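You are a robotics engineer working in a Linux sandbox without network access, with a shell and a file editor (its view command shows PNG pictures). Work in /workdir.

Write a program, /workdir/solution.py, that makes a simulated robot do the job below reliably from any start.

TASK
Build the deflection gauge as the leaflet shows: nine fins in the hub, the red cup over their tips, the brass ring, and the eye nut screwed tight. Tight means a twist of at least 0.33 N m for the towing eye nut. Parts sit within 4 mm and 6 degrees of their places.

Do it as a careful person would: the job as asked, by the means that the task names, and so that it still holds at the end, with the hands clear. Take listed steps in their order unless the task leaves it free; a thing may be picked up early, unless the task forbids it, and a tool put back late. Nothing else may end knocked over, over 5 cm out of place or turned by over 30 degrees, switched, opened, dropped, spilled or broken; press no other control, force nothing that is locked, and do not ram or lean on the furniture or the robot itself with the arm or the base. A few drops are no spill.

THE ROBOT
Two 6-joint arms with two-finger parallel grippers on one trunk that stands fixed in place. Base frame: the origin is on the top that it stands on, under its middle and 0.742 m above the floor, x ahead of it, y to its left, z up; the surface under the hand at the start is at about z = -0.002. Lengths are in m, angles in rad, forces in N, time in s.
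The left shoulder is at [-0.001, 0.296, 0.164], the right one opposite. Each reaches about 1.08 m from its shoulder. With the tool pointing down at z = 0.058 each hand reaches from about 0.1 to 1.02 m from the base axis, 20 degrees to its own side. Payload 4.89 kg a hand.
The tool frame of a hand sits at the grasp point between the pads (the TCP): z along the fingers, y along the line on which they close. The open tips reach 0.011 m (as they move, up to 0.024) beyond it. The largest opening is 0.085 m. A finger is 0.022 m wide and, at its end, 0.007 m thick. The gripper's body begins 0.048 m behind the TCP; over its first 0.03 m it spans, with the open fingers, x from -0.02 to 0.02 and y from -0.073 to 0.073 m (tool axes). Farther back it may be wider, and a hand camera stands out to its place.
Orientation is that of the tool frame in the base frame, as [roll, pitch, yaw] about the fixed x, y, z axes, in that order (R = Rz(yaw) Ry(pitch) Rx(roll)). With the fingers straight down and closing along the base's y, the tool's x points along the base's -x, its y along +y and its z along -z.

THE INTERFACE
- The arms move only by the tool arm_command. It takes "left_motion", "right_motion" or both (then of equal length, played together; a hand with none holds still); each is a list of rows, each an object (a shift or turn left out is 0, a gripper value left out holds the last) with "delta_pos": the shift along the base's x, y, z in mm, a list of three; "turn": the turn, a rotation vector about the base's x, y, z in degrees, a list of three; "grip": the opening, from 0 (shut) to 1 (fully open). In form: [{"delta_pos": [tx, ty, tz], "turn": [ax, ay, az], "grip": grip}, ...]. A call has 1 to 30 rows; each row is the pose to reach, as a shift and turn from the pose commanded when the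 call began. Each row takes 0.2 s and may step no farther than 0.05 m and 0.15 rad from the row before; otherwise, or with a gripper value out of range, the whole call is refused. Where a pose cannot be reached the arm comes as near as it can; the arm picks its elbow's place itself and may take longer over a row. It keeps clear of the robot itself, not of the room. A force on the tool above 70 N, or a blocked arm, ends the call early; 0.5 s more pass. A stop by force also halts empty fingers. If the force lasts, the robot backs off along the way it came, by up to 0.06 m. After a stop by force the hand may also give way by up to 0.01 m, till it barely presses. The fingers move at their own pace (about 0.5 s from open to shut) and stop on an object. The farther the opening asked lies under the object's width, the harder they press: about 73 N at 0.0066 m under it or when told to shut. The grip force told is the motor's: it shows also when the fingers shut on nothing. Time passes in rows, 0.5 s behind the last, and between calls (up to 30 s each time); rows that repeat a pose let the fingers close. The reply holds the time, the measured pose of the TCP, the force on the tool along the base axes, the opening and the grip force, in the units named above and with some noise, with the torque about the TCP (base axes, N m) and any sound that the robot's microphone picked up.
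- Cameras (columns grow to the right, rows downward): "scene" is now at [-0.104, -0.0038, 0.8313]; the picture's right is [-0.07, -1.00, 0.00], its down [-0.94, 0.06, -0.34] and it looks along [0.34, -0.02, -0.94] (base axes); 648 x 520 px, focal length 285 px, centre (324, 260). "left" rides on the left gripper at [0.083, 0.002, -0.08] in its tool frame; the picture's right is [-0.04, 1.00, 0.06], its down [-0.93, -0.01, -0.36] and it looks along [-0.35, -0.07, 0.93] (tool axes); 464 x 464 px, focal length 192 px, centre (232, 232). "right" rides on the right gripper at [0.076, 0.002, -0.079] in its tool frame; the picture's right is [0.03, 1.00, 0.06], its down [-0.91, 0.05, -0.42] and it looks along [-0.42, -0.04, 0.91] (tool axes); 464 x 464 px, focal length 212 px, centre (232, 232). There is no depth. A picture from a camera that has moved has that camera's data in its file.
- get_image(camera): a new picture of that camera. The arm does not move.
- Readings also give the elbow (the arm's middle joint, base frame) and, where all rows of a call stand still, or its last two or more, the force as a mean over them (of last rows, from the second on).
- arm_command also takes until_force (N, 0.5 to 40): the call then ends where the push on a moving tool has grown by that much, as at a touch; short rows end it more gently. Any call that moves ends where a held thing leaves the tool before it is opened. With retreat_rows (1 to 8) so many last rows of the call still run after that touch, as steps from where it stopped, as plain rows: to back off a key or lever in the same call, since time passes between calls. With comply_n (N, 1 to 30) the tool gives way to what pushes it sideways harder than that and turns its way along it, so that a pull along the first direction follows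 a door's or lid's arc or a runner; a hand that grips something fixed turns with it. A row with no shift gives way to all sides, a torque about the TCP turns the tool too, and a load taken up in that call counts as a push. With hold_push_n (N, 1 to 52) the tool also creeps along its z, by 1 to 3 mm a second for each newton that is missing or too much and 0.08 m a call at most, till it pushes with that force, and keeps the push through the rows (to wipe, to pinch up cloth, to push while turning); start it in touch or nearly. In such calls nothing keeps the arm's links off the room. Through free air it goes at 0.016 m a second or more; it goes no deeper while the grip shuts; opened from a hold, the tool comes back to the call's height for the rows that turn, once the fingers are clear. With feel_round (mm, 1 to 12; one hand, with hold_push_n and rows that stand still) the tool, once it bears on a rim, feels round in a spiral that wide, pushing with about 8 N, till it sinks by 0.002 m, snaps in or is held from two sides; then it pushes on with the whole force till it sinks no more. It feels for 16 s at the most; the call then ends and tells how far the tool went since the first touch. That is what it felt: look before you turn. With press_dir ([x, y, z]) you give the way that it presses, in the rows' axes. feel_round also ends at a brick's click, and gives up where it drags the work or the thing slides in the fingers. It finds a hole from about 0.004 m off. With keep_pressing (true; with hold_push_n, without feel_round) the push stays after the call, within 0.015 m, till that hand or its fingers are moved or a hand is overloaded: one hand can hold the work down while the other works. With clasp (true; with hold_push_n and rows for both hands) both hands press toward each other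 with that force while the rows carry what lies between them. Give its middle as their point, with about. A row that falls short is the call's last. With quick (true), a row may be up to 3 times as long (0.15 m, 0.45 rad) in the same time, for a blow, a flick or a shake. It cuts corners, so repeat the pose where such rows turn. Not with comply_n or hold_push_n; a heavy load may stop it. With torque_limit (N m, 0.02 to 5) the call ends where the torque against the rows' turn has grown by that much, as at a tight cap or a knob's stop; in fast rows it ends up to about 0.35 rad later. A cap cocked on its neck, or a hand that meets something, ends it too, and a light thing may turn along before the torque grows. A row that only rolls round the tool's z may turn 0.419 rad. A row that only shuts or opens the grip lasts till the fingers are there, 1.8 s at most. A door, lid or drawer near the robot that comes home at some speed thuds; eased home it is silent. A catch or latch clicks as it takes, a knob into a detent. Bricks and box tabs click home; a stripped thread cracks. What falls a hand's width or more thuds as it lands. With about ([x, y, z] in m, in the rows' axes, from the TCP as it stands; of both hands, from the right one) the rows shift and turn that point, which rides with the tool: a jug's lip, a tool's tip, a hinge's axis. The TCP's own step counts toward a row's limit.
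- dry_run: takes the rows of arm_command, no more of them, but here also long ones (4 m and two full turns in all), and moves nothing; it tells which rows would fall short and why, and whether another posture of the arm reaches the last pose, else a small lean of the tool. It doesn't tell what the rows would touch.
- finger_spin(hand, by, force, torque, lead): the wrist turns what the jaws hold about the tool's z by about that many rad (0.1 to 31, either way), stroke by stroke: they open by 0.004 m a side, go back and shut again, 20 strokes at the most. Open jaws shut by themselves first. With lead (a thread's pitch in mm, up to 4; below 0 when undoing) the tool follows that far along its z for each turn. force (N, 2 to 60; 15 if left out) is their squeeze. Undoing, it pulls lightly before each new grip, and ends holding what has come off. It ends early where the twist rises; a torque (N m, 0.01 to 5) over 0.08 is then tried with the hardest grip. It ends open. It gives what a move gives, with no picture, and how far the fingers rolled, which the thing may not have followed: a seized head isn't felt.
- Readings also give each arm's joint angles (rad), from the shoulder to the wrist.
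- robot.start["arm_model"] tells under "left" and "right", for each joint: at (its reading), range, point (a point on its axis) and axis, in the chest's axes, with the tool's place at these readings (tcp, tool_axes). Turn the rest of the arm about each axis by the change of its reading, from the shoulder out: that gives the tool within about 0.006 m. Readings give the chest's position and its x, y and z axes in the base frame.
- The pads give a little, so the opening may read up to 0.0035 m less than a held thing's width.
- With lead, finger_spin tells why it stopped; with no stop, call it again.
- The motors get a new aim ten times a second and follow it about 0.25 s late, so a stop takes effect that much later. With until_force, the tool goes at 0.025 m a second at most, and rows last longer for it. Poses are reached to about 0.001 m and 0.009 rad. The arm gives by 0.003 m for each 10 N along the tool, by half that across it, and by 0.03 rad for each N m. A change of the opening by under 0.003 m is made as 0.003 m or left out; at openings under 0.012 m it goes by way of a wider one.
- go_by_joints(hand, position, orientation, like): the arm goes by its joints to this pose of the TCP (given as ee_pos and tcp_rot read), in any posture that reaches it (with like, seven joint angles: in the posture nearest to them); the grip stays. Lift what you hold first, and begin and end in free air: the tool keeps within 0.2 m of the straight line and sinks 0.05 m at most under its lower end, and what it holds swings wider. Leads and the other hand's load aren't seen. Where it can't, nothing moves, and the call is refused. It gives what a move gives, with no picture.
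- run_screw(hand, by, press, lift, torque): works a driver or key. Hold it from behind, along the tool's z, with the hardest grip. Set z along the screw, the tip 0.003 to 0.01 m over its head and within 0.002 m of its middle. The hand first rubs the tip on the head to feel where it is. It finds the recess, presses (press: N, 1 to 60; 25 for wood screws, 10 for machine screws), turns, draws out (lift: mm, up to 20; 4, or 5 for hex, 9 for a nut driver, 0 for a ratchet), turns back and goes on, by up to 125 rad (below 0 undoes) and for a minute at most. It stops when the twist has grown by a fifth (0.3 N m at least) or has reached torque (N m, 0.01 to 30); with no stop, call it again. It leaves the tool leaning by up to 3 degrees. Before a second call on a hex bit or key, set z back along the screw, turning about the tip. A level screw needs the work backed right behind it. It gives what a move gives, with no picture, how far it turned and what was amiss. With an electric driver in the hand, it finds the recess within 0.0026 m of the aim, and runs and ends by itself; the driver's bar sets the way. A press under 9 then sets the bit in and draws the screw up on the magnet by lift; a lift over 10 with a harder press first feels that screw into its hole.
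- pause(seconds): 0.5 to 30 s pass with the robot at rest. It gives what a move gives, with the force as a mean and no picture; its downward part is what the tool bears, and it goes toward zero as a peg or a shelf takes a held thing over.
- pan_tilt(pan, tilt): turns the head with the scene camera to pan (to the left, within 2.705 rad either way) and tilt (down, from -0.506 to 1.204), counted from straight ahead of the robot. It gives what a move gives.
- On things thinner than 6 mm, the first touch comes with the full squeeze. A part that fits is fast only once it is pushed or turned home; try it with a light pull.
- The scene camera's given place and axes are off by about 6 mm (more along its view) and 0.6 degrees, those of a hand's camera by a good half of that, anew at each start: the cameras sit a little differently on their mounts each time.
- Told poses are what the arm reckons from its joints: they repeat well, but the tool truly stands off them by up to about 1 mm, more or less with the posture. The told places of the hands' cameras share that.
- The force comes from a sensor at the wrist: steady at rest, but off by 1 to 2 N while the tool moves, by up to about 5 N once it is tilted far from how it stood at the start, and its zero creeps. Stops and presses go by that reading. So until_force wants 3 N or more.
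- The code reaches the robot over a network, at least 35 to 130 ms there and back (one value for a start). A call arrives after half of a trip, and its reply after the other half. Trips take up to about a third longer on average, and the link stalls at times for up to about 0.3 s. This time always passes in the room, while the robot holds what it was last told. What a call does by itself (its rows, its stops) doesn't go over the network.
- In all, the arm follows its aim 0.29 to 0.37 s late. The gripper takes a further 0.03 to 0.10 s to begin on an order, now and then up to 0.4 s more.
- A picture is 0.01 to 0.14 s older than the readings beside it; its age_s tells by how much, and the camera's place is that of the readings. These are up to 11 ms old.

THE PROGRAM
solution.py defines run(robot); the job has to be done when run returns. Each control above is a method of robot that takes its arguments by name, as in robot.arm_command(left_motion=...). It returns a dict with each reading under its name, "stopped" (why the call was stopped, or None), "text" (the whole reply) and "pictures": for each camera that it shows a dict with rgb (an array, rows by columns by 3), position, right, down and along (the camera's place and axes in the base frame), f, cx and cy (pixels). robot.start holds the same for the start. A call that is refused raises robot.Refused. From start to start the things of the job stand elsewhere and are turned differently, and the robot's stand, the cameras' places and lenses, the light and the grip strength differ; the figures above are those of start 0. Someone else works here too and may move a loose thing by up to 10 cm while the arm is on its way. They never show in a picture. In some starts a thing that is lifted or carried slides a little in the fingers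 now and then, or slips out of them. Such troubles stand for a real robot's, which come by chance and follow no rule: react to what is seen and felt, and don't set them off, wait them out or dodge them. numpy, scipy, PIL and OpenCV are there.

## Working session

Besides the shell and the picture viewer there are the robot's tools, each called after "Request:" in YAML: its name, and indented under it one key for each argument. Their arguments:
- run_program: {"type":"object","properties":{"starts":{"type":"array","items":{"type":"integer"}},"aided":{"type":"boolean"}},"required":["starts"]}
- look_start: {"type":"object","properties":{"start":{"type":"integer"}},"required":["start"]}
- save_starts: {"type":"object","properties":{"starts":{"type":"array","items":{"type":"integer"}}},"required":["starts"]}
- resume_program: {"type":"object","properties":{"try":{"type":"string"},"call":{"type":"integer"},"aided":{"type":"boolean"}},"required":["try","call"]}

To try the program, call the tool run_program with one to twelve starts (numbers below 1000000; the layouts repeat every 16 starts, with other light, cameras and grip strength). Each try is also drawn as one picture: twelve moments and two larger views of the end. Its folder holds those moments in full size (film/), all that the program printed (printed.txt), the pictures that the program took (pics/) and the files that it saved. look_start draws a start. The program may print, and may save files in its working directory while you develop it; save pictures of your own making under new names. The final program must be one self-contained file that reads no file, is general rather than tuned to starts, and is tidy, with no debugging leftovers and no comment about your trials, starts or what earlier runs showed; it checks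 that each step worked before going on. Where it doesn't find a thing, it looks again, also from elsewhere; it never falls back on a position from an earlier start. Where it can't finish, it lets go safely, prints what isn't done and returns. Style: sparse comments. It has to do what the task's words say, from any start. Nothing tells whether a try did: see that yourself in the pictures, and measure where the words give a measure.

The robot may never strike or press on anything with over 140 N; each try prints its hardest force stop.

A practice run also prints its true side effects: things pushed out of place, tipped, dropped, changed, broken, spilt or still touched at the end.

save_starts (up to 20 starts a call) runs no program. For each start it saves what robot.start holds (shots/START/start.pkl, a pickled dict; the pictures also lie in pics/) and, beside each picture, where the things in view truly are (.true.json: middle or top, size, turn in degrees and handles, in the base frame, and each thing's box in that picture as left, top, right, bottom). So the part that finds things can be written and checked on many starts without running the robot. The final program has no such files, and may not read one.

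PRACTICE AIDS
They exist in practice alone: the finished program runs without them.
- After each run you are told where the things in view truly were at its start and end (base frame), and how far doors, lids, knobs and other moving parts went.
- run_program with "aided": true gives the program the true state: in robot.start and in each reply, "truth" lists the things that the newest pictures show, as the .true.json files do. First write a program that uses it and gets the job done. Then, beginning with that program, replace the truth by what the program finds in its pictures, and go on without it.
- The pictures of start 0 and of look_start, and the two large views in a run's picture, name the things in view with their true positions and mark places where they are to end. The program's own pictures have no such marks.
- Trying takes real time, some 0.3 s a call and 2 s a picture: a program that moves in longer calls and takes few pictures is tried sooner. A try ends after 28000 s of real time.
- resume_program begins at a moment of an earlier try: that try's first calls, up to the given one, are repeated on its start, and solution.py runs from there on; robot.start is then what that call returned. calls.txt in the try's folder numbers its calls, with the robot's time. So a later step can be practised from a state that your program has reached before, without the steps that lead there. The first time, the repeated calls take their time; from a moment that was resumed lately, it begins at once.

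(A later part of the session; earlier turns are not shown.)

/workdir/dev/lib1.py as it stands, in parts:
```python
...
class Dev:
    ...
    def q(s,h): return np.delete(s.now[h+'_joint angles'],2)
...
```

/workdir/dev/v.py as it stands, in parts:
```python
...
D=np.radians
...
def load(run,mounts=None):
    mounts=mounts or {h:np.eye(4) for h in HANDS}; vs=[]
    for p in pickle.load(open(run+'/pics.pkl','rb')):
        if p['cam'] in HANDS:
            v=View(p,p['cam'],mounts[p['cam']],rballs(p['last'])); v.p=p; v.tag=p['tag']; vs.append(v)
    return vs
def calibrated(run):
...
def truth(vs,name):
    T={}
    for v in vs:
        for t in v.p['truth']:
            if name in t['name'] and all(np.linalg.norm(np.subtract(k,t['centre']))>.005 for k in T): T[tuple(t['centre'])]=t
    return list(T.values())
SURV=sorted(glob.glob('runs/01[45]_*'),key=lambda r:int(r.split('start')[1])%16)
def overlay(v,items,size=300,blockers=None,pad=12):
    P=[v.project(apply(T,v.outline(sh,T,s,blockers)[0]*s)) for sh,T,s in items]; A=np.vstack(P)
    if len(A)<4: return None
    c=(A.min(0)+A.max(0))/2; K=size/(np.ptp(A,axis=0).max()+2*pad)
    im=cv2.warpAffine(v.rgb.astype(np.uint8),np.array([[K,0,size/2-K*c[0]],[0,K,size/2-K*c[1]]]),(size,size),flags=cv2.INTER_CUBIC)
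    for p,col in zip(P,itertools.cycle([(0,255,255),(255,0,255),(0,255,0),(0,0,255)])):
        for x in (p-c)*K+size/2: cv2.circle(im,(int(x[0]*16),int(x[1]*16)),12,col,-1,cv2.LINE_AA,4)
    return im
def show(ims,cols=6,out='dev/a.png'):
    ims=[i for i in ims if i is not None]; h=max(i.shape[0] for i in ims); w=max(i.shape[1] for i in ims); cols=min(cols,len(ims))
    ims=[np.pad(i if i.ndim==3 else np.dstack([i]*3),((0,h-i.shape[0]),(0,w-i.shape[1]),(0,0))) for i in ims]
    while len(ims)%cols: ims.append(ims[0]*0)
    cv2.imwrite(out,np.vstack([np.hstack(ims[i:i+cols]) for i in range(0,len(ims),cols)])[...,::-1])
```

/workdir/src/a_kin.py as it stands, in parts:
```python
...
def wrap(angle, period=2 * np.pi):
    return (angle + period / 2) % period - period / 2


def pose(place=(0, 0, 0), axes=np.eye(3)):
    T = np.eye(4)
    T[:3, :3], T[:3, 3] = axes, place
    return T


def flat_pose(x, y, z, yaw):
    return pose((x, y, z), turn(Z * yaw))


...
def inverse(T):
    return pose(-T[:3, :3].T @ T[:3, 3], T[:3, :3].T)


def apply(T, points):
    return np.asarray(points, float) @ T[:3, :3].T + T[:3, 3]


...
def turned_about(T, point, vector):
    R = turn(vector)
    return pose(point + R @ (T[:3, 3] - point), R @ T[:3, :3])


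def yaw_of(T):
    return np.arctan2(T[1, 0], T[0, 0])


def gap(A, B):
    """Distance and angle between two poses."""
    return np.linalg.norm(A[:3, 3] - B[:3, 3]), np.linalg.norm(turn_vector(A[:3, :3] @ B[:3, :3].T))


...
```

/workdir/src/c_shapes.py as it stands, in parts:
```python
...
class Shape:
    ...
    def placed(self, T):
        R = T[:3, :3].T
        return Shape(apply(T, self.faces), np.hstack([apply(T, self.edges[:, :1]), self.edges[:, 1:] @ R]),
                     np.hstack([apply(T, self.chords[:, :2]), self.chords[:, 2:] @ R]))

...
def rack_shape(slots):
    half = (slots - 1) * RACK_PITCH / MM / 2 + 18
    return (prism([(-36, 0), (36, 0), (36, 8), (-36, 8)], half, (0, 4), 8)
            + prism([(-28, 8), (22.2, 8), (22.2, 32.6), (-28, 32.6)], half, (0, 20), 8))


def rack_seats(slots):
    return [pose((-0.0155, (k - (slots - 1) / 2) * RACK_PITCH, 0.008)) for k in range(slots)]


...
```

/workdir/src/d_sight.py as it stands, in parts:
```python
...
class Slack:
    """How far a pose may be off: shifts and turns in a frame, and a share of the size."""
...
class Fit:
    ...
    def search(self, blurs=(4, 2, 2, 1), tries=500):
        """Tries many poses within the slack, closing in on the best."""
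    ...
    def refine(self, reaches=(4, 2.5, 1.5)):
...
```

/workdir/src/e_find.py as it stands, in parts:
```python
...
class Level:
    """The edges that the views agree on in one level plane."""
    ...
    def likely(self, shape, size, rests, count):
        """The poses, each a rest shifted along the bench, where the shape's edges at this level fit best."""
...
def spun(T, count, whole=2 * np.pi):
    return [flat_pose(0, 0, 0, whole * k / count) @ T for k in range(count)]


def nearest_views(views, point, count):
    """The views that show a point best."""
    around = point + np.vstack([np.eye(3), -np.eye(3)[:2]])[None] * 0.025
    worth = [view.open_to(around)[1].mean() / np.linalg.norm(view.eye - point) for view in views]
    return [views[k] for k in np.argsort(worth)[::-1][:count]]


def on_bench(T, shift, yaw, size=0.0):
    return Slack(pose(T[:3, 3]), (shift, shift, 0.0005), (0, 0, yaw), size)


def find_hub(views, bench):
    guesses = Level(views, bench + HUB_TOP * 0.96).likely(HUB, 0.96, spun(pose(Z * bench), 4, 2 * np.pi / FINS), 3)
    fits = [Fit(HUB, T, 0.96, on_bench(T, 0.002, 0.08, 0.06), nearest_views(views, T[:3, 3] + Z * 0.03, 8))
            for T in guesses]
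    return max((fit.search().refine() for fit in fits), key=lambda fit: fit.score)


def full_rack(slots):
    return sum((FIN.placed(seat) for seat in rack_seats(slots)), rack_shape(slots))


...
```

View /workdir/start0/pics/000_scene.png

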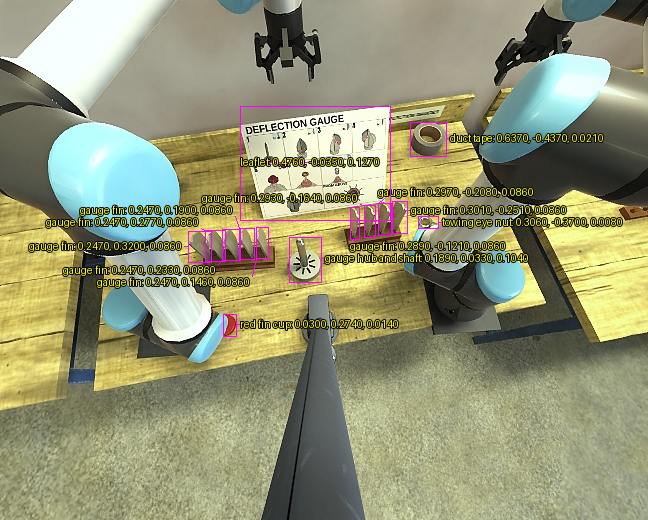

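View /workdir/dev/a.png

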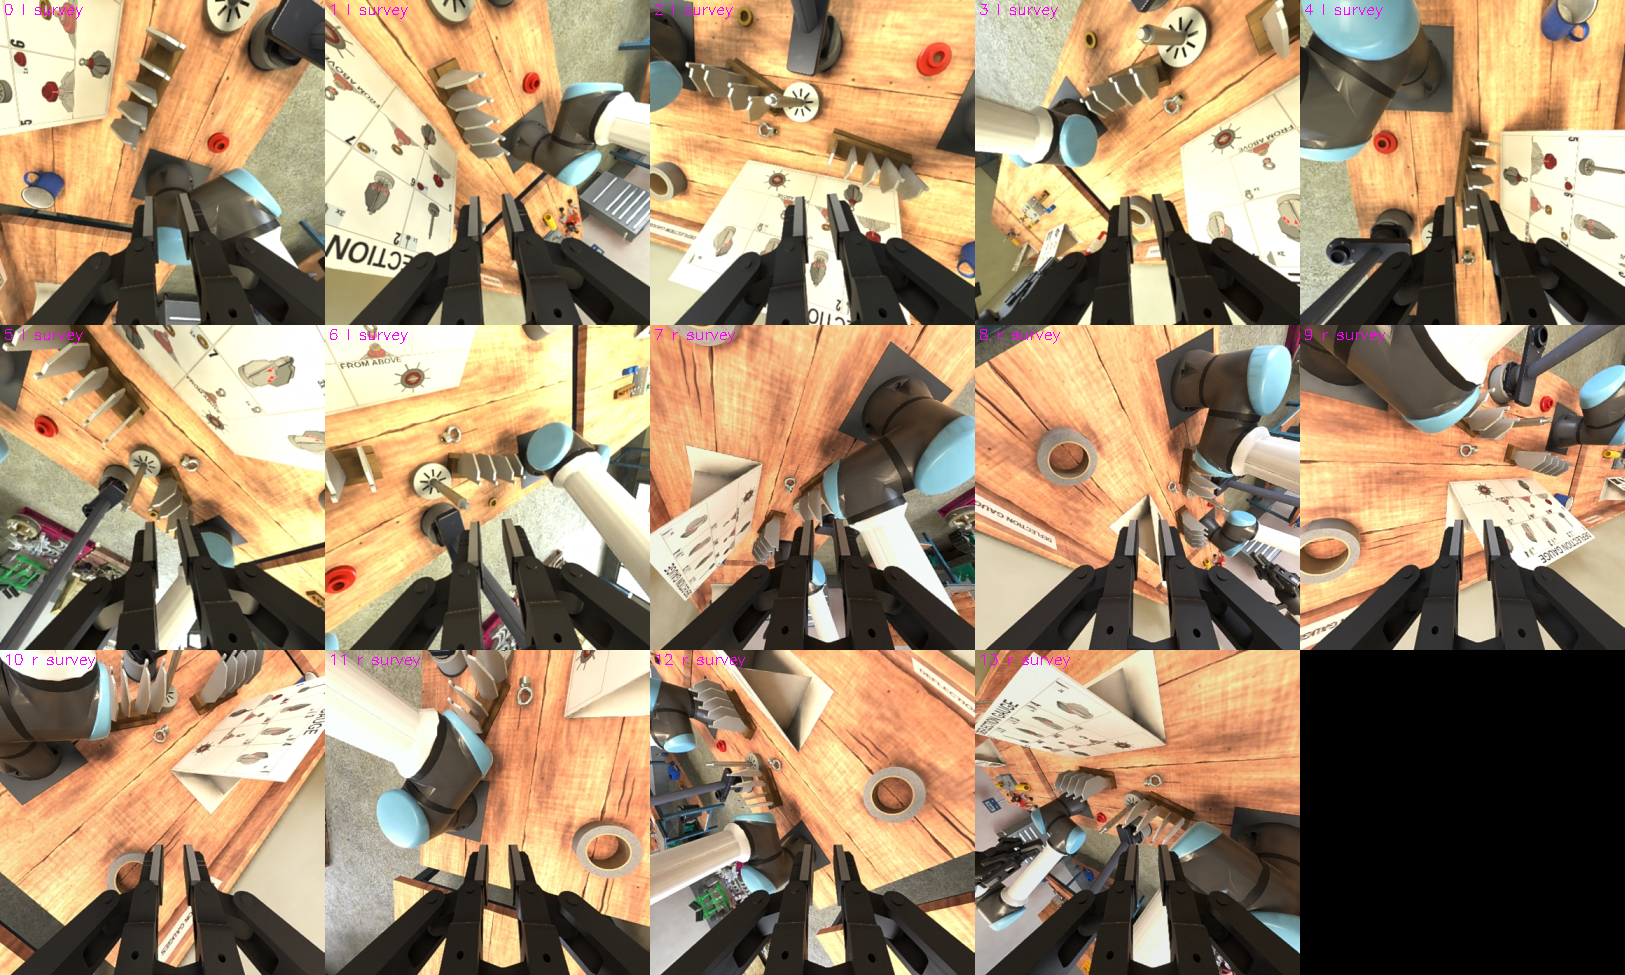

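```bash
cd /workdir && cat > dev/t8.py <<'E'
exec(open('dev/v.py').read())
for r in SURV:
    P=pickle.load(open(r+'/pics.pkl','rb'))
    class V: pass
    vs=[]
    for p in P: v=V(); v.p=p; vs.append(v)
    s=truth(vs,'hub')[0]['size'][2]/.2128
    print(r,'s %.3f'%s)
    for R in truth(vs,'holder'):
        T=flat_pose(*R['centre'][:2],R['foot_top_z'][0],D(R['yaw']+90))
        o=[]
        for f in truth(vs,'gauge fin'):
            p=apply(inverse(T),f['centre'])/s*1000
            if abs(p[0])<40 and abs(p[1])<R['size'][0]*500/s+5: o.append((round(p[1],1),round(p[0],1),f['tilt'],round(wrap(f['yaw']-R['yaw']-90,360))))
        print('   ',np.array(R['size'])/s*1000,np.array(R['centre'][:2]),R['yaw'],' '.join('(%.0f %.0f t%d y%d)'%x for x in sorted(o)))
E
python dev/t8.py
```

```text
runs/015_start0 s 1.001
    [211.801  72.931  32.969] [0.232 0.233] -90.0 (-87 15 t0 y0) (-43 15 t0 y3) (0 15 t0 y0) (44 15 t0 y0) (87 15 t0 y0)
    [167.842  72.931  32.969] [ 0.279 -0.187] -85.0 (-66 16 t0 y0) (-22 16 t0 y0) (22 16 t0 y0) (65 16 t0 y0)
runs/015_start1 s 1.020
    [212.8    72.568  33.342] [0.179 0.282] -85.0 (-87 16 t0 y0) (-44 16 t0 y0) (-0 16 t0 y0) (44 15 t0 y0) (87 14 t0 y0)
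    [168.671  72.568  33.342] [ 0.178 -0.192] -75.0 (-66 15 t0 y0) (-22 15 t0 y0) (22 16 t0 y0) (66 16 t0 y0)
runs/015_start18 s 0.940
    [211.736  72.352  32.984] [0.151 0.237] -87.0 (-88 16 t0 y0) (-44 16 t0 y0) (-1 16 t0 y0) (43 16 t0 y0) (87 15 t0 y-2)
    [168.112  72.352  32.984] [ 0.243 -0.133] -112.0 (-66 15 t0 y0) (-23 15 t0 y0) (21 16 t0 y0) (65 16 t0 y0)
runs/015_start3 s 0.963
    [211.762  72.663  33.218] [ 0.205 -0.083] 77.0 (-87 15 t0 y-3) (-43 15 t0 y0) (0 16 t0 y0) (44 15 t0 y0) (88 16 t0 y0)
    [168.164  72.663  33.218] [0.233 0.241] 77.0 (-66 16 t0 y0) (-22 16 t0 y0) (22 15 t0 y0) (65 16 t0 y0)
runs/014_start4 s 0.888
    [211.674  73.185  33.778] [ 0.143 -0.082] 130.0 (-87 16 t0 y0) (-44 16 t0 y0) (0 15 t0 y0) (44 15 t0 y0) (88 15 t0 y0)
    [168.889  73.185  33.778] [0.22  0.305] 87.0 (-66 16 t0 y0) (-22 16 t0 y0) (22 16 t0 y0) (65 17 t0 y0)
runs/015_start5 s 0.940
    [211.736  72.352  32.984] [0.211 0.177] -96.0 (-88 17 t0 y0) (-44 16 t0 y0) (-0 16 t0 y0) (43 16 t0 y0) (87 15 t0 y0)
    [168.112  72.352  32.984] [ 0.116 -0.14 ] -111.0 (-58 21 t8 y0) (-21 15 t0 y1) (29 15 t6 y0) (73 15 t6 y0)
runs/015_start6 s 1.034
    [211.833  72.545  32.887] [0.199 0.317] -87.0 (-87 16 t0 y0) (-43 15 t0 y0) (0 16 t0 y0) (44 16 t0 y0) (87 15 t0 y0)
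    [168.305  72.545  32.887] [ 0.267 -0.141] -75.0 (-65 16 t0 y0) (-21 16 t0 y0) (22 16 t0 y0) (66 17 t0 y0)
runs/014_start7 s 1.029
    [168.102  72.877  33.037] [ 0.135 -0.066] -92.0 (-66 15 t0 y0) (-22 15 t0 y0) (22 16 t0 y0) (65 16 t0 y0)
    [211.828  72.877  33.037] [0.2   0.437] -104.0 (-87 16 t0 y0) (-43 16 t0 y0) (-0 15 t0 y0) (44 15 t0 y0) (88 15 t0 y0)
runs/015_start8 s 0.921
    [169.371  72.743  33.657] [0.162 0.23 ] -101.0 (-66 16 t0 y0) (-21 16 t0 y0) (22 16 t0 y0) (66 16 t0 y0)
    [212.8    72.743  33.657] [ 0.23 -0.11] -85.0 (-88 16 t0 y0) (-44 16 t0 y0) (-0 15 t0 y0) (43 16 t0 y0) (87 15 t0 y0)
runs/015_start9 s 0.921
    [168.286  72.743  33.657] [0.204 0.103] 98.0 (-66 15 t0 y0) (-22 16 t0 y0) (21 15 t0 y0) (65 16 t0 y0)
    [212.8    72.743  33.657] [ 0.262 -0.288] 88.0 (-87 16 t0 y3) (-43 16 t0 y0) (0 15 t0 y0) (44 15 t0 y0) (87 14 t0 y0)
runs/015_start10 s 0.996
    [212.8    73.275  33.125] [0.25  0.169] -98.0 (-87 16 t0 y0) (-43 16 t0 y0) (0 15 t0 y0) (45 15 t0 y0) (88 15 t0 y0)
    [168.634  73.275  33.125] [ 0.204 -0.238] -89.0 (-66 16 t0 y0) (-21 16 t0 y0) (22 15 t0 y0) (66 15 t0 y0)
runs/015_start11 s 0.916
    [211.709  73.116  32.738] [0.215 0.331] -53.0 (-87 16 t0 y0) (-45 16 t0 y0) (-1 16 t0 y0) (43 16 t0 y0) (87 15 t0 y0)
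    [168.057  73.116  32.738] [ 0.176 -0.166] -91.0 (-66 15 t0 y0) (-23 16 t0 y1) (21 16 t0 y0) (65 16 t0 y0)
runs/014_start13 s 0.893
    [211.68  72.8   33.6 ] [ 0.207 -0.159] 139.0 (-88 14 t0 y0) (-38 15 t6 y0) (7 24 t9 y-1) (45 17 t0 y0) (94 25 t9 y0)
    [168.   72.8  33.6] [0.056 0.139] 76.0 (-65 16 t0 y0) (-22 16 t0 y0) (22 15 t0 y0) (66 15 t0 y0)
runs/015_start14 s 0.992
    [168.425  72.614  33.282] [ 0.231 -0.264] -97.0 (-65 16 t0 y0) (-21 16 t0 y0) (22 16 t0 y0) (66 15 t0 y0)
    [212.8    72.614  33.282] [0.15  0.243] -99.0 (-87 16 t0 y0) (-43 16 t0 y0) (-1 15 t0 y0) (43 16 t0 y0) (87 16 t0 y0)
runs/014_start15 s 0.888
    [168.889  73.185  33.778] [ 0.144 -0.24 ] -65.0 (-67 15 t0 y-2) (-22 16 t0 y0) (22 15 t0 y0) (65 15 t0 y0)
    [212.8    73.185  33.778] [0.195 0.299] -92.0 (-87 15 t0 y0) (-44 16 t0 y0) (-1 16 t0 y0) (43 16 t0 y0) (87 16 t0 y0)
```

```bash
cd /workdir && python - <<'E'
import re
s=open('src/e_find.py').read()
i=s.index('def full_rack')
s=s[:i]+'''def faces_of(shape, T, size):
    return apply(T, shape.faces * size)


def grown(T, size):
    return pose(T[:3, 3] * size, T[:3, :3])


def in_slot(T, size, lean):
    return Slack(T @ pose(np.array([0.009, 0, 0.012]) * size), (0.001, 0.001, 0.0005), (lean, lean / 2, 0.03))


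def fit_rack(views, T, size, slots):
    """Fits of a rack and then of each fin in it, which may lean in its slot."""
    def fin_faces(T):
        return [faces_of(FIN.placed(seat), T, size) for seat in rack_seats(slots)]

    rack = Fit(rack_shape(slots), T, size, on_bench(T, 0.005, 0.04), views, np.vstack(fin_faces(T)))
    T = rack.search((4, 2, 1), 200).refine().T
    fits, faces = [rack], fin_faces(T) + [faces_of(rack.shape, T, size)]
    for k, seat in enumerate(rack_seats(slots)):
        foot = T @ grown(seat, size)
        fin = Fit(FIN, foot, size, in_slot(foot, size, 0.06), views, np.vstack(faces[:k] + faces[k + 1:]))
        fits.append(fin.search((2, 1), 200).refine((2.5, 1.5)))
    return fits


def find_racks(views, bench, size):
    """For the two racks, the fits of the rack and of its fins."""
    full = sum((FIN.placed(seat) for seat in rack_seats(4)), rack_shape(4))
    about, rough = flat_pose(0.008 * size, 0, 0, np.pi), []
    for height in (0.155, 0.028):
        for T in Level(views, bench + height * size).likely(full, size, spun(pose(Z * bench), 18, np.pi), 8):
            near = nearest_views(views, T[:3, 3] + Z * 0.08, 7)
            rough += [Fit(full, G, size, on_bench(G, 0.005, 0.06), near).search((4, 2, 1), 200).refine((2.5, 1.5))
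                      for G in (T, T @ about)]
    firsts = []
    for fit in sorted(rough, key=lambda fit: -fit.score):
        if len(firsts) < 3 and all(gap(fit.T, known.T)[0] > 0.115 for known in firsts):
            firsts.append(fit)
    racks = [fit_rack(fit.views, fit.T @ pose(Y * k * RACK_PITCH * size / 2), size, 4 + k % 2)
             for fit in firsts for k in range(-3, 4)]
    pairs = [(a, b) for a, b in itertools.combinations(racks, 2)
             if len(a + b) == FINS + 2 and min(gap(p.T, q.T)[0] for p in a[1:] for q in b[1:]) > 0.03]
    return max(pairs, key=lambda pair: sum(fit.score for fit in pair[0] + pair[1]))
'''
open('src/e_find.py','w').write(s)
E
cat > dev/t6.py <<'E'
exec(open('dev/v.py').read())
def err(T,c,name,vs):
    t=min(truth(vs,name),key=lambda t:np.linalg.norm(apply(T,c)-t['centre'])); return np.round((apply(T,c)-t['centre'])[:2]*1000,1),t['yaw']
for r in SURV[int(sys.argv[1])::2]:
    vs,z=calibrated(r); z=np.mean(list(z.values())); t0=time.time()
    H=find_hub(vs,z); s=H.size
    print(r)
    for R in find_racks(vs,z,s):
        F=R[0]; e,y=err(F.T,(0,0,.016),'holder',vs); print('   rack %.2f'%F.score,e,'%.1f'%wrap(np.degrees(yaw_of(F.T))-y-90,360),*['%.2f(%.0f)'%(f.score,np.linalg.norm(err(f.T,np.array((.03,0,.08))*s,'gauge fin',vs)[0])) for f in R[1:]],'t %.1f'%(time.time()-t0))
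E
export OMP_NUM_THREADS=1 OPENBLAS_NUM_THREADS=1; (python dev/t6.py 0 > /tmp/o0 &  python dev/t6.py 1 > /tmp/o1; wait); cat /tmp/o0 /tmp/o1
```

```text
runs/015_start0
   rack 0.58 [ 1.  -0.5] 0.3 0.64(1) 0.64(1) 0.63(1) 0.63(1) t 10.1
   rack 0.53 [-0.7 -0.6] 0.0 0.53(0) 0.56(0) 0.55(1) 0.54(0) 0.54(1) t 10.1
runs/015_start18
   rack 0.64 [-0.1 -0.8] -0.4 0.57(1) 0.59(0) 0.62(0) 0.59(1) t 10.0
   rack 0.52 [ 0.4 -1.1] 0.3 0.59(1) 0.61(1) 0.58(1) 0.61(1) 0.64(1) t 10.0
runs/014_start4
   rack 0.65 [-0.6  0.5] -0.5 0.62(0) 0.64(0) 0.64(1) 0.64(0) t 10.3
   rack 0.65 [-0.1  0.2] 0.4 0.54(1) 0.50(0) 0.57(1) 0.55(0) 0.51(1) t 10.3
runs/015_start6
   rack 0.50 [1.  0.5] -0.0 0.63(1) 0.69(1) 0.72(1) 0.77(1) 0.68(1) t 9.5
   rack 0.58 [1.4 0.5] -0.4 0.59(1) 0.63(1) 0.63(1) 0.59(1) t 9.5
runs/015_start8
   rack 0.56 [ 0.4 -1. ] 0.2 0.60(0) 0.63(1) 0.62(0) 0.65(1) t 10.5
   rack 0.49 [ 0.7 -1.8] 0.2 0.60(1) 0.63(1) 0.63(1) 0.62(0) 0.59(0) t 10.6
runs/015_start10
   rack 0.47 [0.7 0.2] 0.3 0.57(1) 0.55(0) 0.58(1) 0.54(0) t 9.8
   rack 0.45 [-0.1  0.1] 0.4 0.48(0) 0.53(1) 0.48(0) 0.51(0) 0.46(0) t 9.8
runs/014_start13
   rack 0.67 [ 0.3 -1.8] 0.3 0.38(2) 0.54(1) 0.53(1) 0.55(1) t 9.6
   rack 0.58 [ 0.7 -1.7] -0.2 0.66(1) 0.68(1) 0.66(0) 0.65(0) 0.30(6) t 9.6
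runs/014_start15
   rack 0.51 [-0.4 -0.4] -0.6 0.60(1) 0.59(1) 0.57(0) 0.54(1) t 10.1
   rack 0.53 [ 0.3 -0.8] -0.5 0.48(1) 0.46(1) 0.46(1) 0.47(1) 0.57(0) t 10.1
runs/015_start1
   rack 0.59 [ 0.3 -0.5] -0.5 0.57(0) 0.63(1) 0.66(1) 0.61(0) t 9.7
   rack 0.51 [-0.4 -0.8] 0.4 0.56(1) 0.58(1) 0.58(2) 0.59(0) 0.61(1) t 9.7
runs/015_start3
   rack 0.54 [0.5 0.3] 0.0 0.49(1) 0.56(1) 0.59(1) 0.53(1) t 9.6
   rack 0.56 [-0.2 -0.3] -0.3 0.48(0) 0.55(0) 0.56(0) 0.55(0) 0.54(0) t 9.6
runs/015_start5
   rack 0.58 [ 0.1 -0.7] 0.4 0.64(0) 0.60(1) 0.61(1) 0.64(1) 0.59(0) t 8.8
   rack 0.28 [ -34.6 -340.8] 111.2 0.08(270) 0.10(267) 0.10(275) 0.06(285) t 8.9
runs/014_start7
   rack 0.49 [ 1.3 -0.5] -0.4 0.55(2) 0.58(1) 0.61(1) 0.54(1) t 9.7
   rack 0.49 [0.5 0.2] 0.2 0.63(1) 0.50(1) 0.52(1) 0.46(1) 0.57(0) t 9.7
runs/015_start9
   rack 0.65 [ 0.7 -1.8] -0.3 0.55(1) 0.58(2) 0.58(2) 0.55(2) t 9.4
   rack 0.62 [ 0.3 -1.8] 0.5 0.59(2) 0.60(0) 0.56(1) 0.58(1) 0.57(1) t 9.4
runs/015_start11
   rack 0.60 [0.3 0.2] -0.4 0.54(1) 0.56(1) 0.60(1) 0.55(1) t 9.9
   rack 0.50 [1.2 1.8] 0.2 0.44(2) 0.50(3) 0.46(2) 0.45(2) 0.47(2) t 9.9
runs/015_start14
   rack 0.49 [ 0.7 -1.2] 0.2 0.60(1) 0.60(1) 0.63(1) 0.66(0) 0.69(0) t 9.6
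   rack 0.45 [0.8 0.1] 0.3 0.60(1) 0.58(1) 0.55(1) 0.54(1) t 9.6
```

```bash
cd /workdir && cat > dev/t8.py <<'E'
exec(open('dev/v.py').read())
r=SURV[5]
vs,z=calibrated(r); bench=np.mean(list(z.values())); size=find_hub(vs,bench).size
full = sum((FIN.placed(seat) for seat in rack_seats(4)), rack_shape(4))
about = flat_pose(0.008 * size, 0, 0, np.pi)
for height in (0.155, 0.028,.004):
    for T in Level(vs, bench + height * size).likely(full, size, spun(pose(Z * bench), 18, np.pi), 8):
        near = nearest_views(vs, T[:3, 3] + Z * 0.08, 7)
        fs=[Fit(full, G, size, on_bench(G, 0.005, 0.06), near).search((4, 2, 1), 200).refine((2.5, 1.5)) for G in (T, T @ about)]
        print(height,T[:2,3],round(np.degrees(yaw_of(T))),[(round(f.score,2),f.count) for f in fs])
T=flat_pose(.116,-.14,bench,D(-21)); near = nearest_views(vs, T[:3, 3] + Z * 0.08, 7)
R=fit_rack(near,T,size,4); print([f.score for f in R])
show([overlay(v,[(f.shape,f.T,size) for f in R],400) for v in near],4)
E
python dev/t8.py
```

```text
0.155 [0.232 0.152] 170 [(np.float64(0.15), 2489), (np.float64(0.58), 2412)]
0.155 [0.236 0.194] 170 [(np.float64(0.15), 2470), (np.float64(0.54), 2414)]
0.155 [0.204 0.156] 0 [(np.float64(0.58), 2407), (np.float64(0.19), 2353)]
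0.155 [0.208 0.196] 0 [(np.float64(0.54), 2413), (np.float64(0.17), 2404)]
0.155 [0.228 0.112] 170 [(np.float64(0.15), 2370), (np.float64(0.41), 2351)]
0.155 [0.242 0.234] 170 [(np.float64(0.15), 2403), (np.float64(0.44), 2337)]
0.155 [0.196 0.114] 0 [(np.float64(0.41), 2353), (np.float64(0.16), 2295)]
0.155 [0.204 0.238] 0 [(np.float64(0.44), 2325), (np.float64(0.13), 2380)]
0.028 [ 0.038 -0.272] 90 [(np.float64(0.09), 1351), (np.float64(0.08), 1346)]
0.028 [-0.002 -0.376] 0 [(np.float64(0.13), 373), (np.float64(0.15), 391)]
0.028 [ 0.068 -0.272] 90 [(np.float64(0.11), 1453), (np.float64(0.07), 1532)]
0.028 [0.084 0.336] 90 [(np.float64(0.11), 2021), (np.float64(0.12), 2217)]
0.028 [0.202 0.156] 0 [(np.float64(0.58), 2408), (np.float64(0.17), 2329)]
0.028 [ 0.092 -0.484] 90 [(np.float64(0.12), 1014), (np.float64(0.13), 965)]
0.028 [0.188 0.454] 0 [(np.float64(0.11), 1694), (np.float64(0.13), 1852)]
0.028 [ 0.064 -0.486] 90 [(np.float64(0.14), 994), (np.float64(0.14), 954)]
0.004 [ 0.084 -0.48 ] 90 [(np.float64(0.14), 1004), (np.float64(0.13), 969)]
0.004 [ 0.128 -0.436] 0 [(np.float64(0.13), 1861), (np.float64(0.12), 1796)]
0.004 [ 0.036 -0.55 ] 90 [(np.float64(0.18), 639), (np.float64(0.16), 695)]
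0.004 [0.126 0.436] 0 [(np.float64(0.1), 1614), (np.float64(0.11), 1697)]
0.004 [0.126 0.4  ] 0 [(np.float64(0.09), 1729), (np.float64(0.12), 1962)]
0.004 [ 0.126 -0.402] 0 [(np.float64(0.13), 1770), (np.float64(0.13), 1704)]
0.004 [ 0.036 -0.482] 90 [(np.float64(0.13), 519), (np.float64(0.13), 491)]
0.004 [0.082 0.356] 90 [(np.float64(0.15), 1857), (np.float64(0.16), 1991)]
[np.float64(0.5236170438489403), np.float64(0.49808025873604816), np.float64(0.6038521364387216), np.float64(0.684625633518779), np.float64(0.5904183070002474)]
```

View /workdir/dev/a.png

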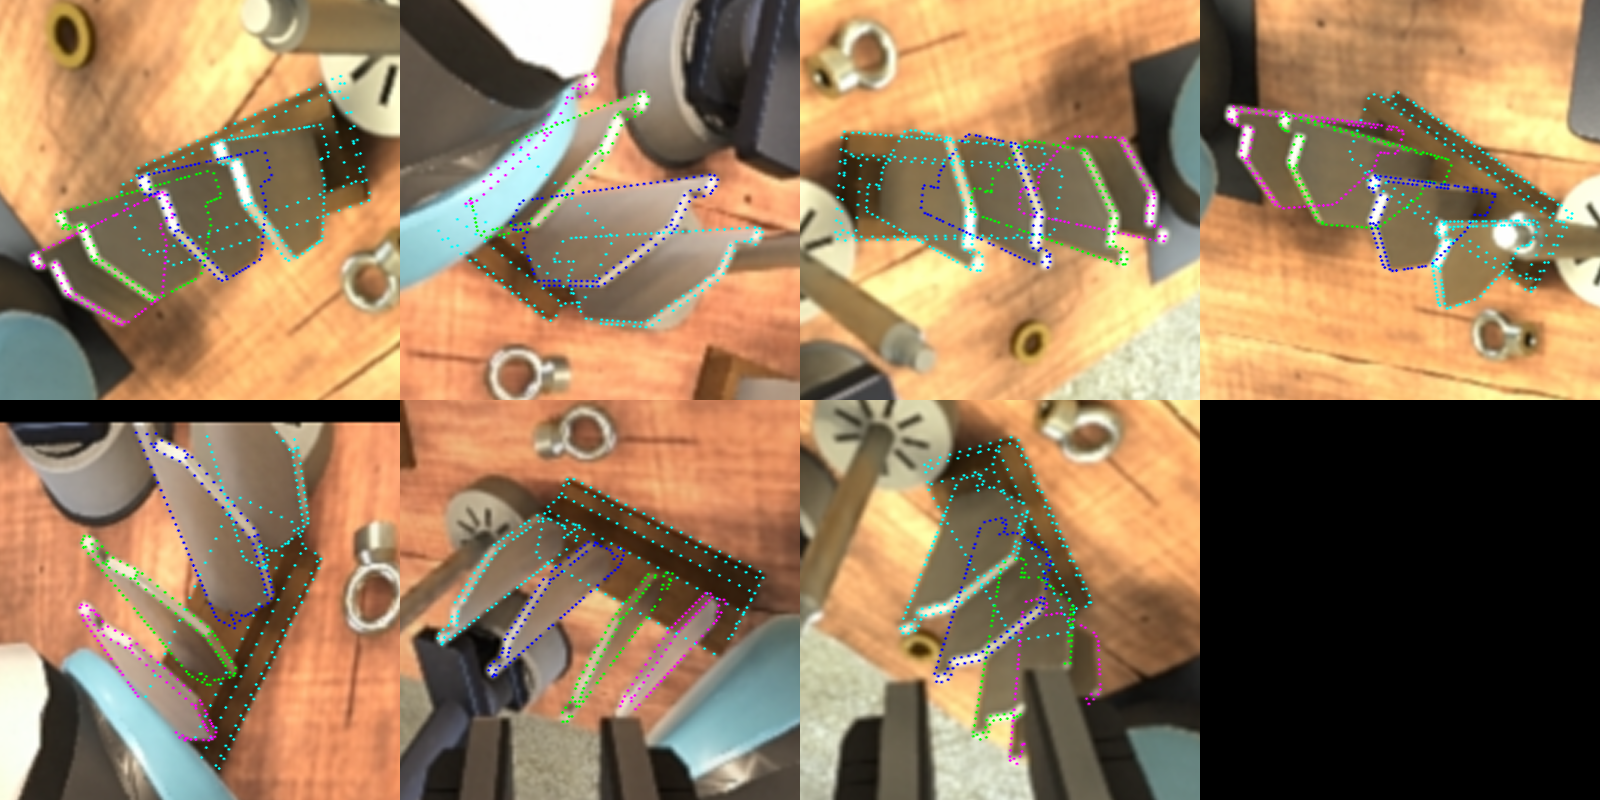

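```bash
cd /workdir && python - <<'E'
s=open('src/e_find.py').read()
i=s.index('def find_racks')
s=s[:i]+'''def find_racks(views, bench, size):
    """For each rack, the fits of the rack and of its fins."""
    seeds, racks = [], []
    ledge, foot = np.array([0.017, 0, 0.147]) * size, np.array([0.009, 0, 0.012]) * size
    for T in Level(views, bench + 0.157 * size).likely(FIN, size, spun(pose(Z * (bench + 0.008)), 18, np.pi), 24):
        near = nearest_views(views, T[:3, 3] + Z * 0.08, 7)
        for G in (T, turned_about(T, apply(T, ledge), Z * np.pi)):
            slack = Slack(G @ pose(ledge), (0.005, 0.002, 0.0005), (0.05, 0.02, 0.08))
            seeds.append(Fit(FIN, G, size, slack, near).search((4, 2, 1), 200).refine((2.5, 1.5)))
    for seed in sorted(seeds, key=lambda fit: -fit.score)[:FINS + 3]:
        fins = [fit for rack in racks for fit in rack[1:]]
        if len(fins) < FINS and all(gap(seed.T, fin.T)[0] > 0.05 for fin in fins):
            upright = flat_pose(*apply(seed.T, foot)[:2], bench + 0.02 * size, yaw_of(seed.T)) @ pose(-foot)
            rack = max((fit_rack(seed.views, upright @ inverse(grown(seat, size)), size, slots)
                        for slots in (4, 5) for seat in rack_seats(slots)),
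                       key=lambda fits: sum(fit.score - 0.22 for fit in fits))
            if np.median([fit.score for fit in rack]) > 0.3:
                racks.append(rack)
    return racks
'''
open('src/e_find.py','w').write(s)
E
export OMP_NUM_THREADS=1 OPENBLAS_NUM_THREADS=1; (python dev/t6.py 0 > /tmp/o0 &  python dev/t6.py 1 > /tmp/o1; wait); cat /tmp/o0 /tmp/o1 | paste - - - | sed 's/runs.01._//; s/  */ /g'
```

```text
start0	 rack 0.60 [ 1. -0.7] 0.2 0.63(1) 0.65(1) 0.63(1) 0.62(1) t 8.0	 rack 0.52 [-0.7 -0.6] 0.0 0.53(0) 0.55(0) 0.55(1) 0.54(0) 0.54(1) t 8.0
start18	 rack 0.52 [ 0.2 -1.2] 0.3 0.59(1) 0.61(1) 0.57(1) 0.63(1) 0.65(1) t 9.0	 rack 0.60 [-0.3 -0.8] -0.4 0.56(1) 0.59(0) 0.60(0) 0.59(1) t 9.0
start4	 rack 0.64 [-0.7 0.5] -0.5 0.62(0) 0.64(0) 0.63(1) 0.64(0) t 11.6	runs/015_start6
 rack 0.50 [0.7 0.4] 0.0 0.63(1) 0.69(1) 0.72(1) 0.77(1) 0.68(1) t 7.5	 rack 0.58 [1.4 0.5] -0.4 0.59(1) 0.62(1) 0.63(1) 0.59(1) t 7.5	start8
 rack 0.52 [ 0.5 -1.9] 0.3 0.61(1) 0.61(1) 0.63(0) 0.60(0) 0.60(0) t 14.7	start10	 rack 0.47 [0.7 0.2] 0.3 0.56(1) 0.55(0) 0.58(1) 0.54(0) t 8.1
 rack 0.45 [-0.1 -0.2] 0.4 0.47(0) 0.52(1) 0.48(1) 0.50(0) 0.44(0) t 8.1	start13	 rack 0.57 [ 0.7 -1.7] -0.2 0.66(1) 0.68(1) 0.66(0) 0.64(0) 0.30(6) t 7.4
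 rack 0.67 [ 0.3 -1.8] 0.3 0.40(2) 0.52(1) 0.52(1) 0.55(1) t 7.4	start15	 rack 0.55 [-0.6 -0.4] -0.6 0.62(1) 0.59(1) 0.55(0) 0.54(0) t 7.7
 rack 0.52 [ 0.3 -0.8] -0.4 0.49(1) 0.45(1) 0.47(1) 0.48(1) 0.57(0) t 7.7	start1	 rack 0.58 [ 0.2 -0.5] -0.5 0.58(0) 0.63(1) 0.66(1) 0.61(0) t 7.6
 rack 0.52 [-0.5 -0.5] 0.4 0.56(1) 0.54(1) 0.56(2) 0.56(0) 0.61(1) t 7.7	start3	 rack 0.54 [0.6 0.3] 0.0 0.50(1) 0.56(1) 0.59(1) 0.53(1) t 7.5
 rack 0.53 [-0. 0.1] -0.3 0.51(0) 0.55(1) 0.54(1) 0.48(0) 0.53(0) t 7.6	start5	 rack 0.58 [ 0.1 -0.8] 0.4 0.64(0) 0.60(1) 0.61(1) 0.64(1) 0.59(0) t 17.0
start7	 rack 0.53 [ 1.3 -1. ] -0.4 0.58(1) 0.61(1) 0.64(0) 0.55(1) t 7.8	 rack 0.49 [0.5 0.4] 0.2 0.63(1) 0.50(1) 0.53(2) 0.46(1) 0.57(0) t 7.8
start9	 rack 0.64 [ 0.6 -1.5] -0.3 0.56(1) 0.57(2) 0.58(2) 0.55(2) t 7.6	 rack 0.62 [ 0.2 -1.8] 0.5 0.58(2) 0.60(0) 0.56(1) 0.59(1) 0.57(1) t 7.6
start11	 rack 0.61 [0.3 0.3] -0.4 0.54(1) 0.56(1) 0.60(1) 0.55(1) t 7.4	 rack 0.46 [1.3 1.7] 0.2 0.46(1) 0.52(3) 0.45(2) 0.46(2) 0.48(2) t 7.4
start14	 rack 0.49 [ 0.7 -1.2] 0.2 0.60(1) 0.60(1) 0.63(1) 0.66(0) 0.68(0) t 7.7	 rack 0.50 [0.9 0.1] 0.4 0.59(1) 0.53(1) 0.54(1) 0.55(1) t 7.7
```

```bash
cd /workdir && cat > dev/t8.py <<'E'
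exec(open('dev/v.py').read())
ims=[]
for k in (4,5,8):
    r=SURV[k]
    vs,z=calibrated(r); bench=np.mean(list(z.values())); size=truth(vs,'hub')[0]['size'][2]/.2128
    L=Level(vs, bench + 0.157 * size)
    m=np.linalg.norm(L.field,axis=-1); im=np.dstack([np.clip(m*600,0,255).astype(np.uint8)]*3).copy()
    for i,T in enumerate(L.likely(FIN, size, spun(pose(Z * (bench + 0.008)), 18, np.pi), 24)):
        p=((T[:2,3]-BENCH_AREA[0])/.002).astype(int); cv2.circle(im,tuple(p),3,(255,0,0),1)
    for t in truth(vs,'gauge fin'):
        p=((np.array(t['centre'][:2])-BENCH_AREA[0])/.002).astype(int); cv2.circle(im,tuple(p),1,(0,255,0),-1)
    ims.append(cv2.resize(im,None,fx=1.4,fy=1.4))
show(ims)
E
python dev/t8.py
```

```text
(no output)
```

View /workdir/dev/a.png

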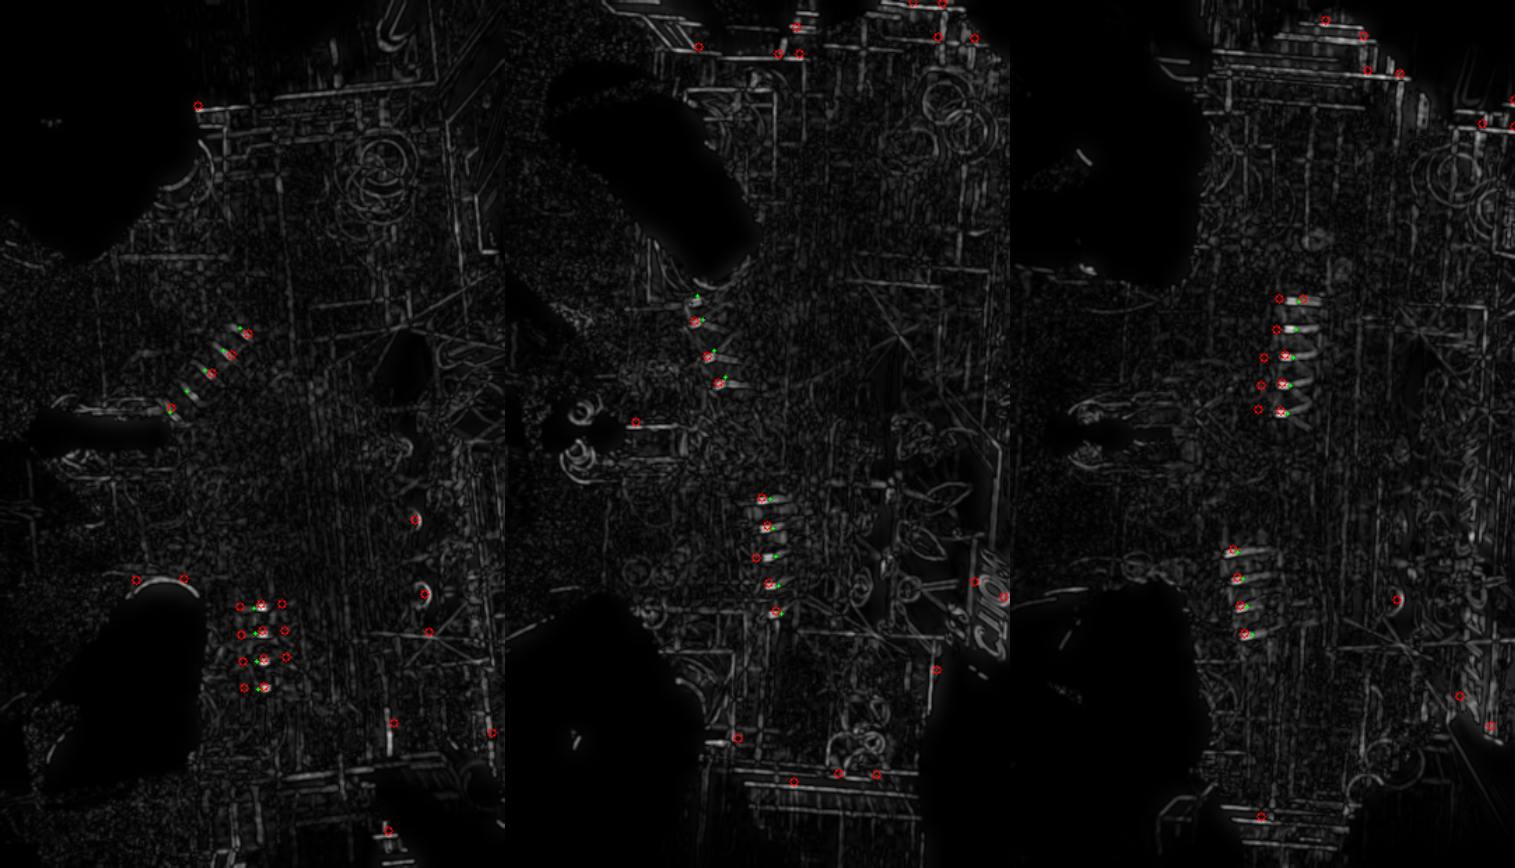

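```bash
cd /workdir && python - <<'E'
s=open('src/e_find.py').read()
s=s.replace('''    ledge, foot = np.array([0.017, 0, 0.147]) * size, np.array([0.009, 0, 0.012]) * size
    for T in Level(views, bench + 0.157 * size).likely(FIN, size, spun(pose(Z * (bench + 0.008)), 18, np.pi), 24):
''','''    ledge, foot = np.array([0.013, 0, 0.147]) * size, np.array([0.009, 0, 0.012]) * size
    rests = spun(pose((-ledge[0], 0, bench + 0.008)), 36)
    for T in Level(views, bench + 0.155 * size).likely(FIN, size, rests, 24):
''').replace('''(0.005, 0.002, 0.0005), (0.05, 0.02, 0.08))
            seeds.append(Fit(FIN, G, size, slack, near).search((4, 2, 1), 200).refine((2.5, 1.5)))''','''(0.006, 0.002, 0.0005), (0.05, 0.02, 0.12))
            seeds.append(Fit(FIN, G, size, slack, near).search().refine((2.5, 1.5)))''')
open('src/e_find.py','w').write(s)
E
export OMP_NUM_THREADS=1 OPENBLAS_NUM_THREADS=1; (python dev/t6.py 0 > /tmp/o0 &  python dev/t6.py 1 > /tmp/o1; wait); cat /tmp/o0 /tmp/o1 | tr -d '\n' | sed 's/runs.01._/\n/g; s/  */ /g; s/\[[^]]*\]//g'
```

```text
start0 rack 0.62  0.2 0.65(1) 0.67(1) 0.65(1) 0.63(1) t 9.0 rack 0.52  0.1 0.54(0) 0.55(0) 0.54(1) 0.54(0) 0.54(1) t 9.0
start18 rack 0.52  0.3 0.60(1) 0.60(1) 0.57(1) 0.63(1) 0.65(1) t 8.7 rack 0.64  -0.4 0.57(1) 0.61(0) 0.62(0) 0.59(1) t 8.7
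start4 rack 0.64  -0.5 0.62(0) 0.64(0) 0.63(1) 0.64(0) t 8.7 rack 0.65  0.4 0.54(1) 0.50(0) 0.56(1) 0.55(0) 0.52(1) t 8.7
start6 rack 0.50  0.1 0.63(1) 0.69(1) 0.71(1) 0.77(1) 0.68(1) t 9.2 rack 0.58  -0.4 0.59(1) 0.63(1) 0.63(1) 0.59(1) t 9.2
start8 rack 0.56  0.1 0.59(1) 0.64(1) 0.62(0) 0.67(1) t 9.1 rack 0.52  0.3 0.61(1) 0.61(1) 0.63(0) 0.60(0) 0.60(0) t 9.1
start10 rack 0.53  0.3 0.55(1) 0.57(0) 0.57(1) 0.53(0) t 9.2 rack 0.45  0.4 0.47(0) 0.52(1) 0.48(1) 0.50(0) 0.44(0) t 9.2
start13 rack 0.57  -0.2 0.66(1) 0.68(1) 0.66(0) 0.65(0) 0.30(6) t 8.1 rack 0.67  0.4 0.37(2) 0.53(1) 0.51(1) 0.55(1) t 8.1
start15 rack 0.55  -0.7 0.62(1) 0.59(1) 0.55(0) 0.54(0) t 8.4 rack 0.52  -0.4 0.49(1) 0.45(1) 0.46(1) 0.48(1) 0.57(0) t 8.5
start1 rack 0.58  -0.5 0.58(0) 0.63(1) 0.66(1) 0.61(0) t 8.8 rack 0.53  0.4 0.57(1) 0.59(1) 0.58(2) 0.58(0) 0.63(1) t 8.8
start3 rack 0.58  -0.3 0.52(0) 0.58(0) 0.59(0) 0.57(0) 0.54(0) t 8.6 rack 0.54  0.0 0.50(1) 0.56(1) 0.59(1) 0.53(1) t 8.6
start5 rack 0.59  0.5 0.64(0) 0.63(0) 0.61(1) 0.66(1) 0.59(1) t 8.6 rack 0.53  -0.0 0.50(0) 0.60(0) 0.68(1) 0.59(1) t 8.6
start7 rack 0.49  -0.4 0.54(2) 0.58(1) 0.61(1) 0.54(1) t 9.0 rack 0.47  0.2 0.62(1) 0.50(1) 0.56(1) 0.47(1) 0.57(0) t 9.0
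start9 rack 0.64  -0.3 0.56(1) 0.57(2) 0.58(2) 0.55(2) t 9.1 rack 0.62  0.5 0.58(2) 0.60(0) 0.56(1) 0.59(1) 0.57(1) t 9.1
start11 rack 0.61  -0.4 0.54(1) 0.56(1) 0.60(1) 0.55(1) t 8.7 rack 0.49  0.2 0.45(2) 0.51(3) 0.48(2) 0.47(2) 0.49(2) t 8.8
start14 rack 0.49  0.2 0.60(1) 0.60(1) 0.63(1) 0.66(0) 0.69(0) t 8.5 rack 0.50  0.4 0.59(1) 0.53(1) 0.54(1) 0.55(1) t 8.5
```

```bash
cd /workdir && cat > dev/t8.py <<'E'
exec(open('dev/v.py').read())
for r in SURV:
    P=pickle.load(open(r+'/pics.pkl','rb'))
    class V: pass
    vs=[]
    for p in P: v=V(); v.p=p; vs.append(v)
    print(r[9:],' | '.join('%s %.2f,%.2f %s y%d t%d'%(t['name'].split()[-1][:4],*t['centre'][:2],(np.array(t['size'])*1000).astype(int),t['yaw'],t['tilt']) for t in sorted(truth(vs,''),key=lambda t:t['name']) if t['name'].split()[-1] not in('fin','holder','shaft','ring','tape')))
E
python dev/t8.py
```

```text
start0 leaf 0.48,-0.04 [408 187 258] y-85 t0 | cup 0.03,0.27 [61 61 31] y112 t0 | nut 0.31,-0.37 [48 29 62] y132 t103
start1 leaf 0.41,-0.04 [393 180 249] y-87 t0 | cup 0.03,0.22 [63 63 32] y-69 t0 | nut 0.25,-0.31 [50 30 63] y-153 t103
start18 leaf 0.46,0.05 [396 181 250] y-71 t0 | cup 0.04,0.18 [58 58 29] y132 t0 | nut 0.07,-0.20 [46 27 58] y5 t103
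start3 mug 0.58,0.45 [112  81  76] y-94 t0 | leaf 0.43,0.05 [407 187 257] y-93 t0 | cup 0.01,0.26 [59 59 30] y-177 t0 | nut 0.28,-0.22 [47 28 59] y-34 t103
start4 leaf 0.46,0.07 [445 204 281] y-96 t0 | cup 0.09,0.29 [54 54 28] y-133 t0 | nut 0.06,-0.24 [43 26 55] y-142 t103
start5 leaf 0.40,0.07 [427 196 270] y-86 t0 | cup -0.01,0.24 [58 58 29] y-166 t0 | nut 0.22,-0.10 [46 27 58] y10 t103
start6 leaf 0.45,0.14 [392 180 248] y-97 t0 | cup 0.03,0.17 [63 63 32] y136 t0 | nut 0.12,-0.15 [50 30 64] y-145 t103
start7 leaf 0.43,0.23 [411 189 260] y-91 t0 | cup 0.04,0.30 [63 63 32] y89 t0 | nut 0.29,-0.05 [50 30 63] y103 t103
start8 leaf 0.43,0.08 [446 204 281] y-87 t0 | cup -0.06,0.21 [57 57 29] y100 t0 | nut 0.16,-0.28 [45 27 57] y86 t103
start9 leaf 0.48,-0.04 [424 194 268] y-94 t0 | cup 0.01,0.21 [57 57 29] y173 t0 | nut 0.14,-0.31 [45 27 57] y119 t103
start10 leaf 0.46,-0.06 [429 197 271] y-95 t0 | cup -0.02,0.20 [61 61 31] y-56 t0 | nut 0.04,-0.10 [48 29 61] y-74 t103
start11 leaf 0.46,0.03 [455 209 287] y-87 t0 | cup 0.02,0.12 [56 56 29] y70 t0 | nut 0.06,-0.09 [44 27 56] y-160 t103
start13 cup 0.16,-0.04 [55 55 28] y22 t0 | nut 0.32,0.20 [43 26 55] y67 t103
start14 leaf 0.42,0.04 [445 204 281] y-93 t0 | cup -0.04,0.21 [61 61 31] y0 t0 | nut 0.03,-0.16 [48 29 61] y129 t103
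start15 leaf 0.44,-0.09 [432 198 273] y-91 t0 | cup 0.05,0.29 [55 55 28] y-83 t0 | nut 0.06,-0.11 [43 26 55] y-22 t103
```

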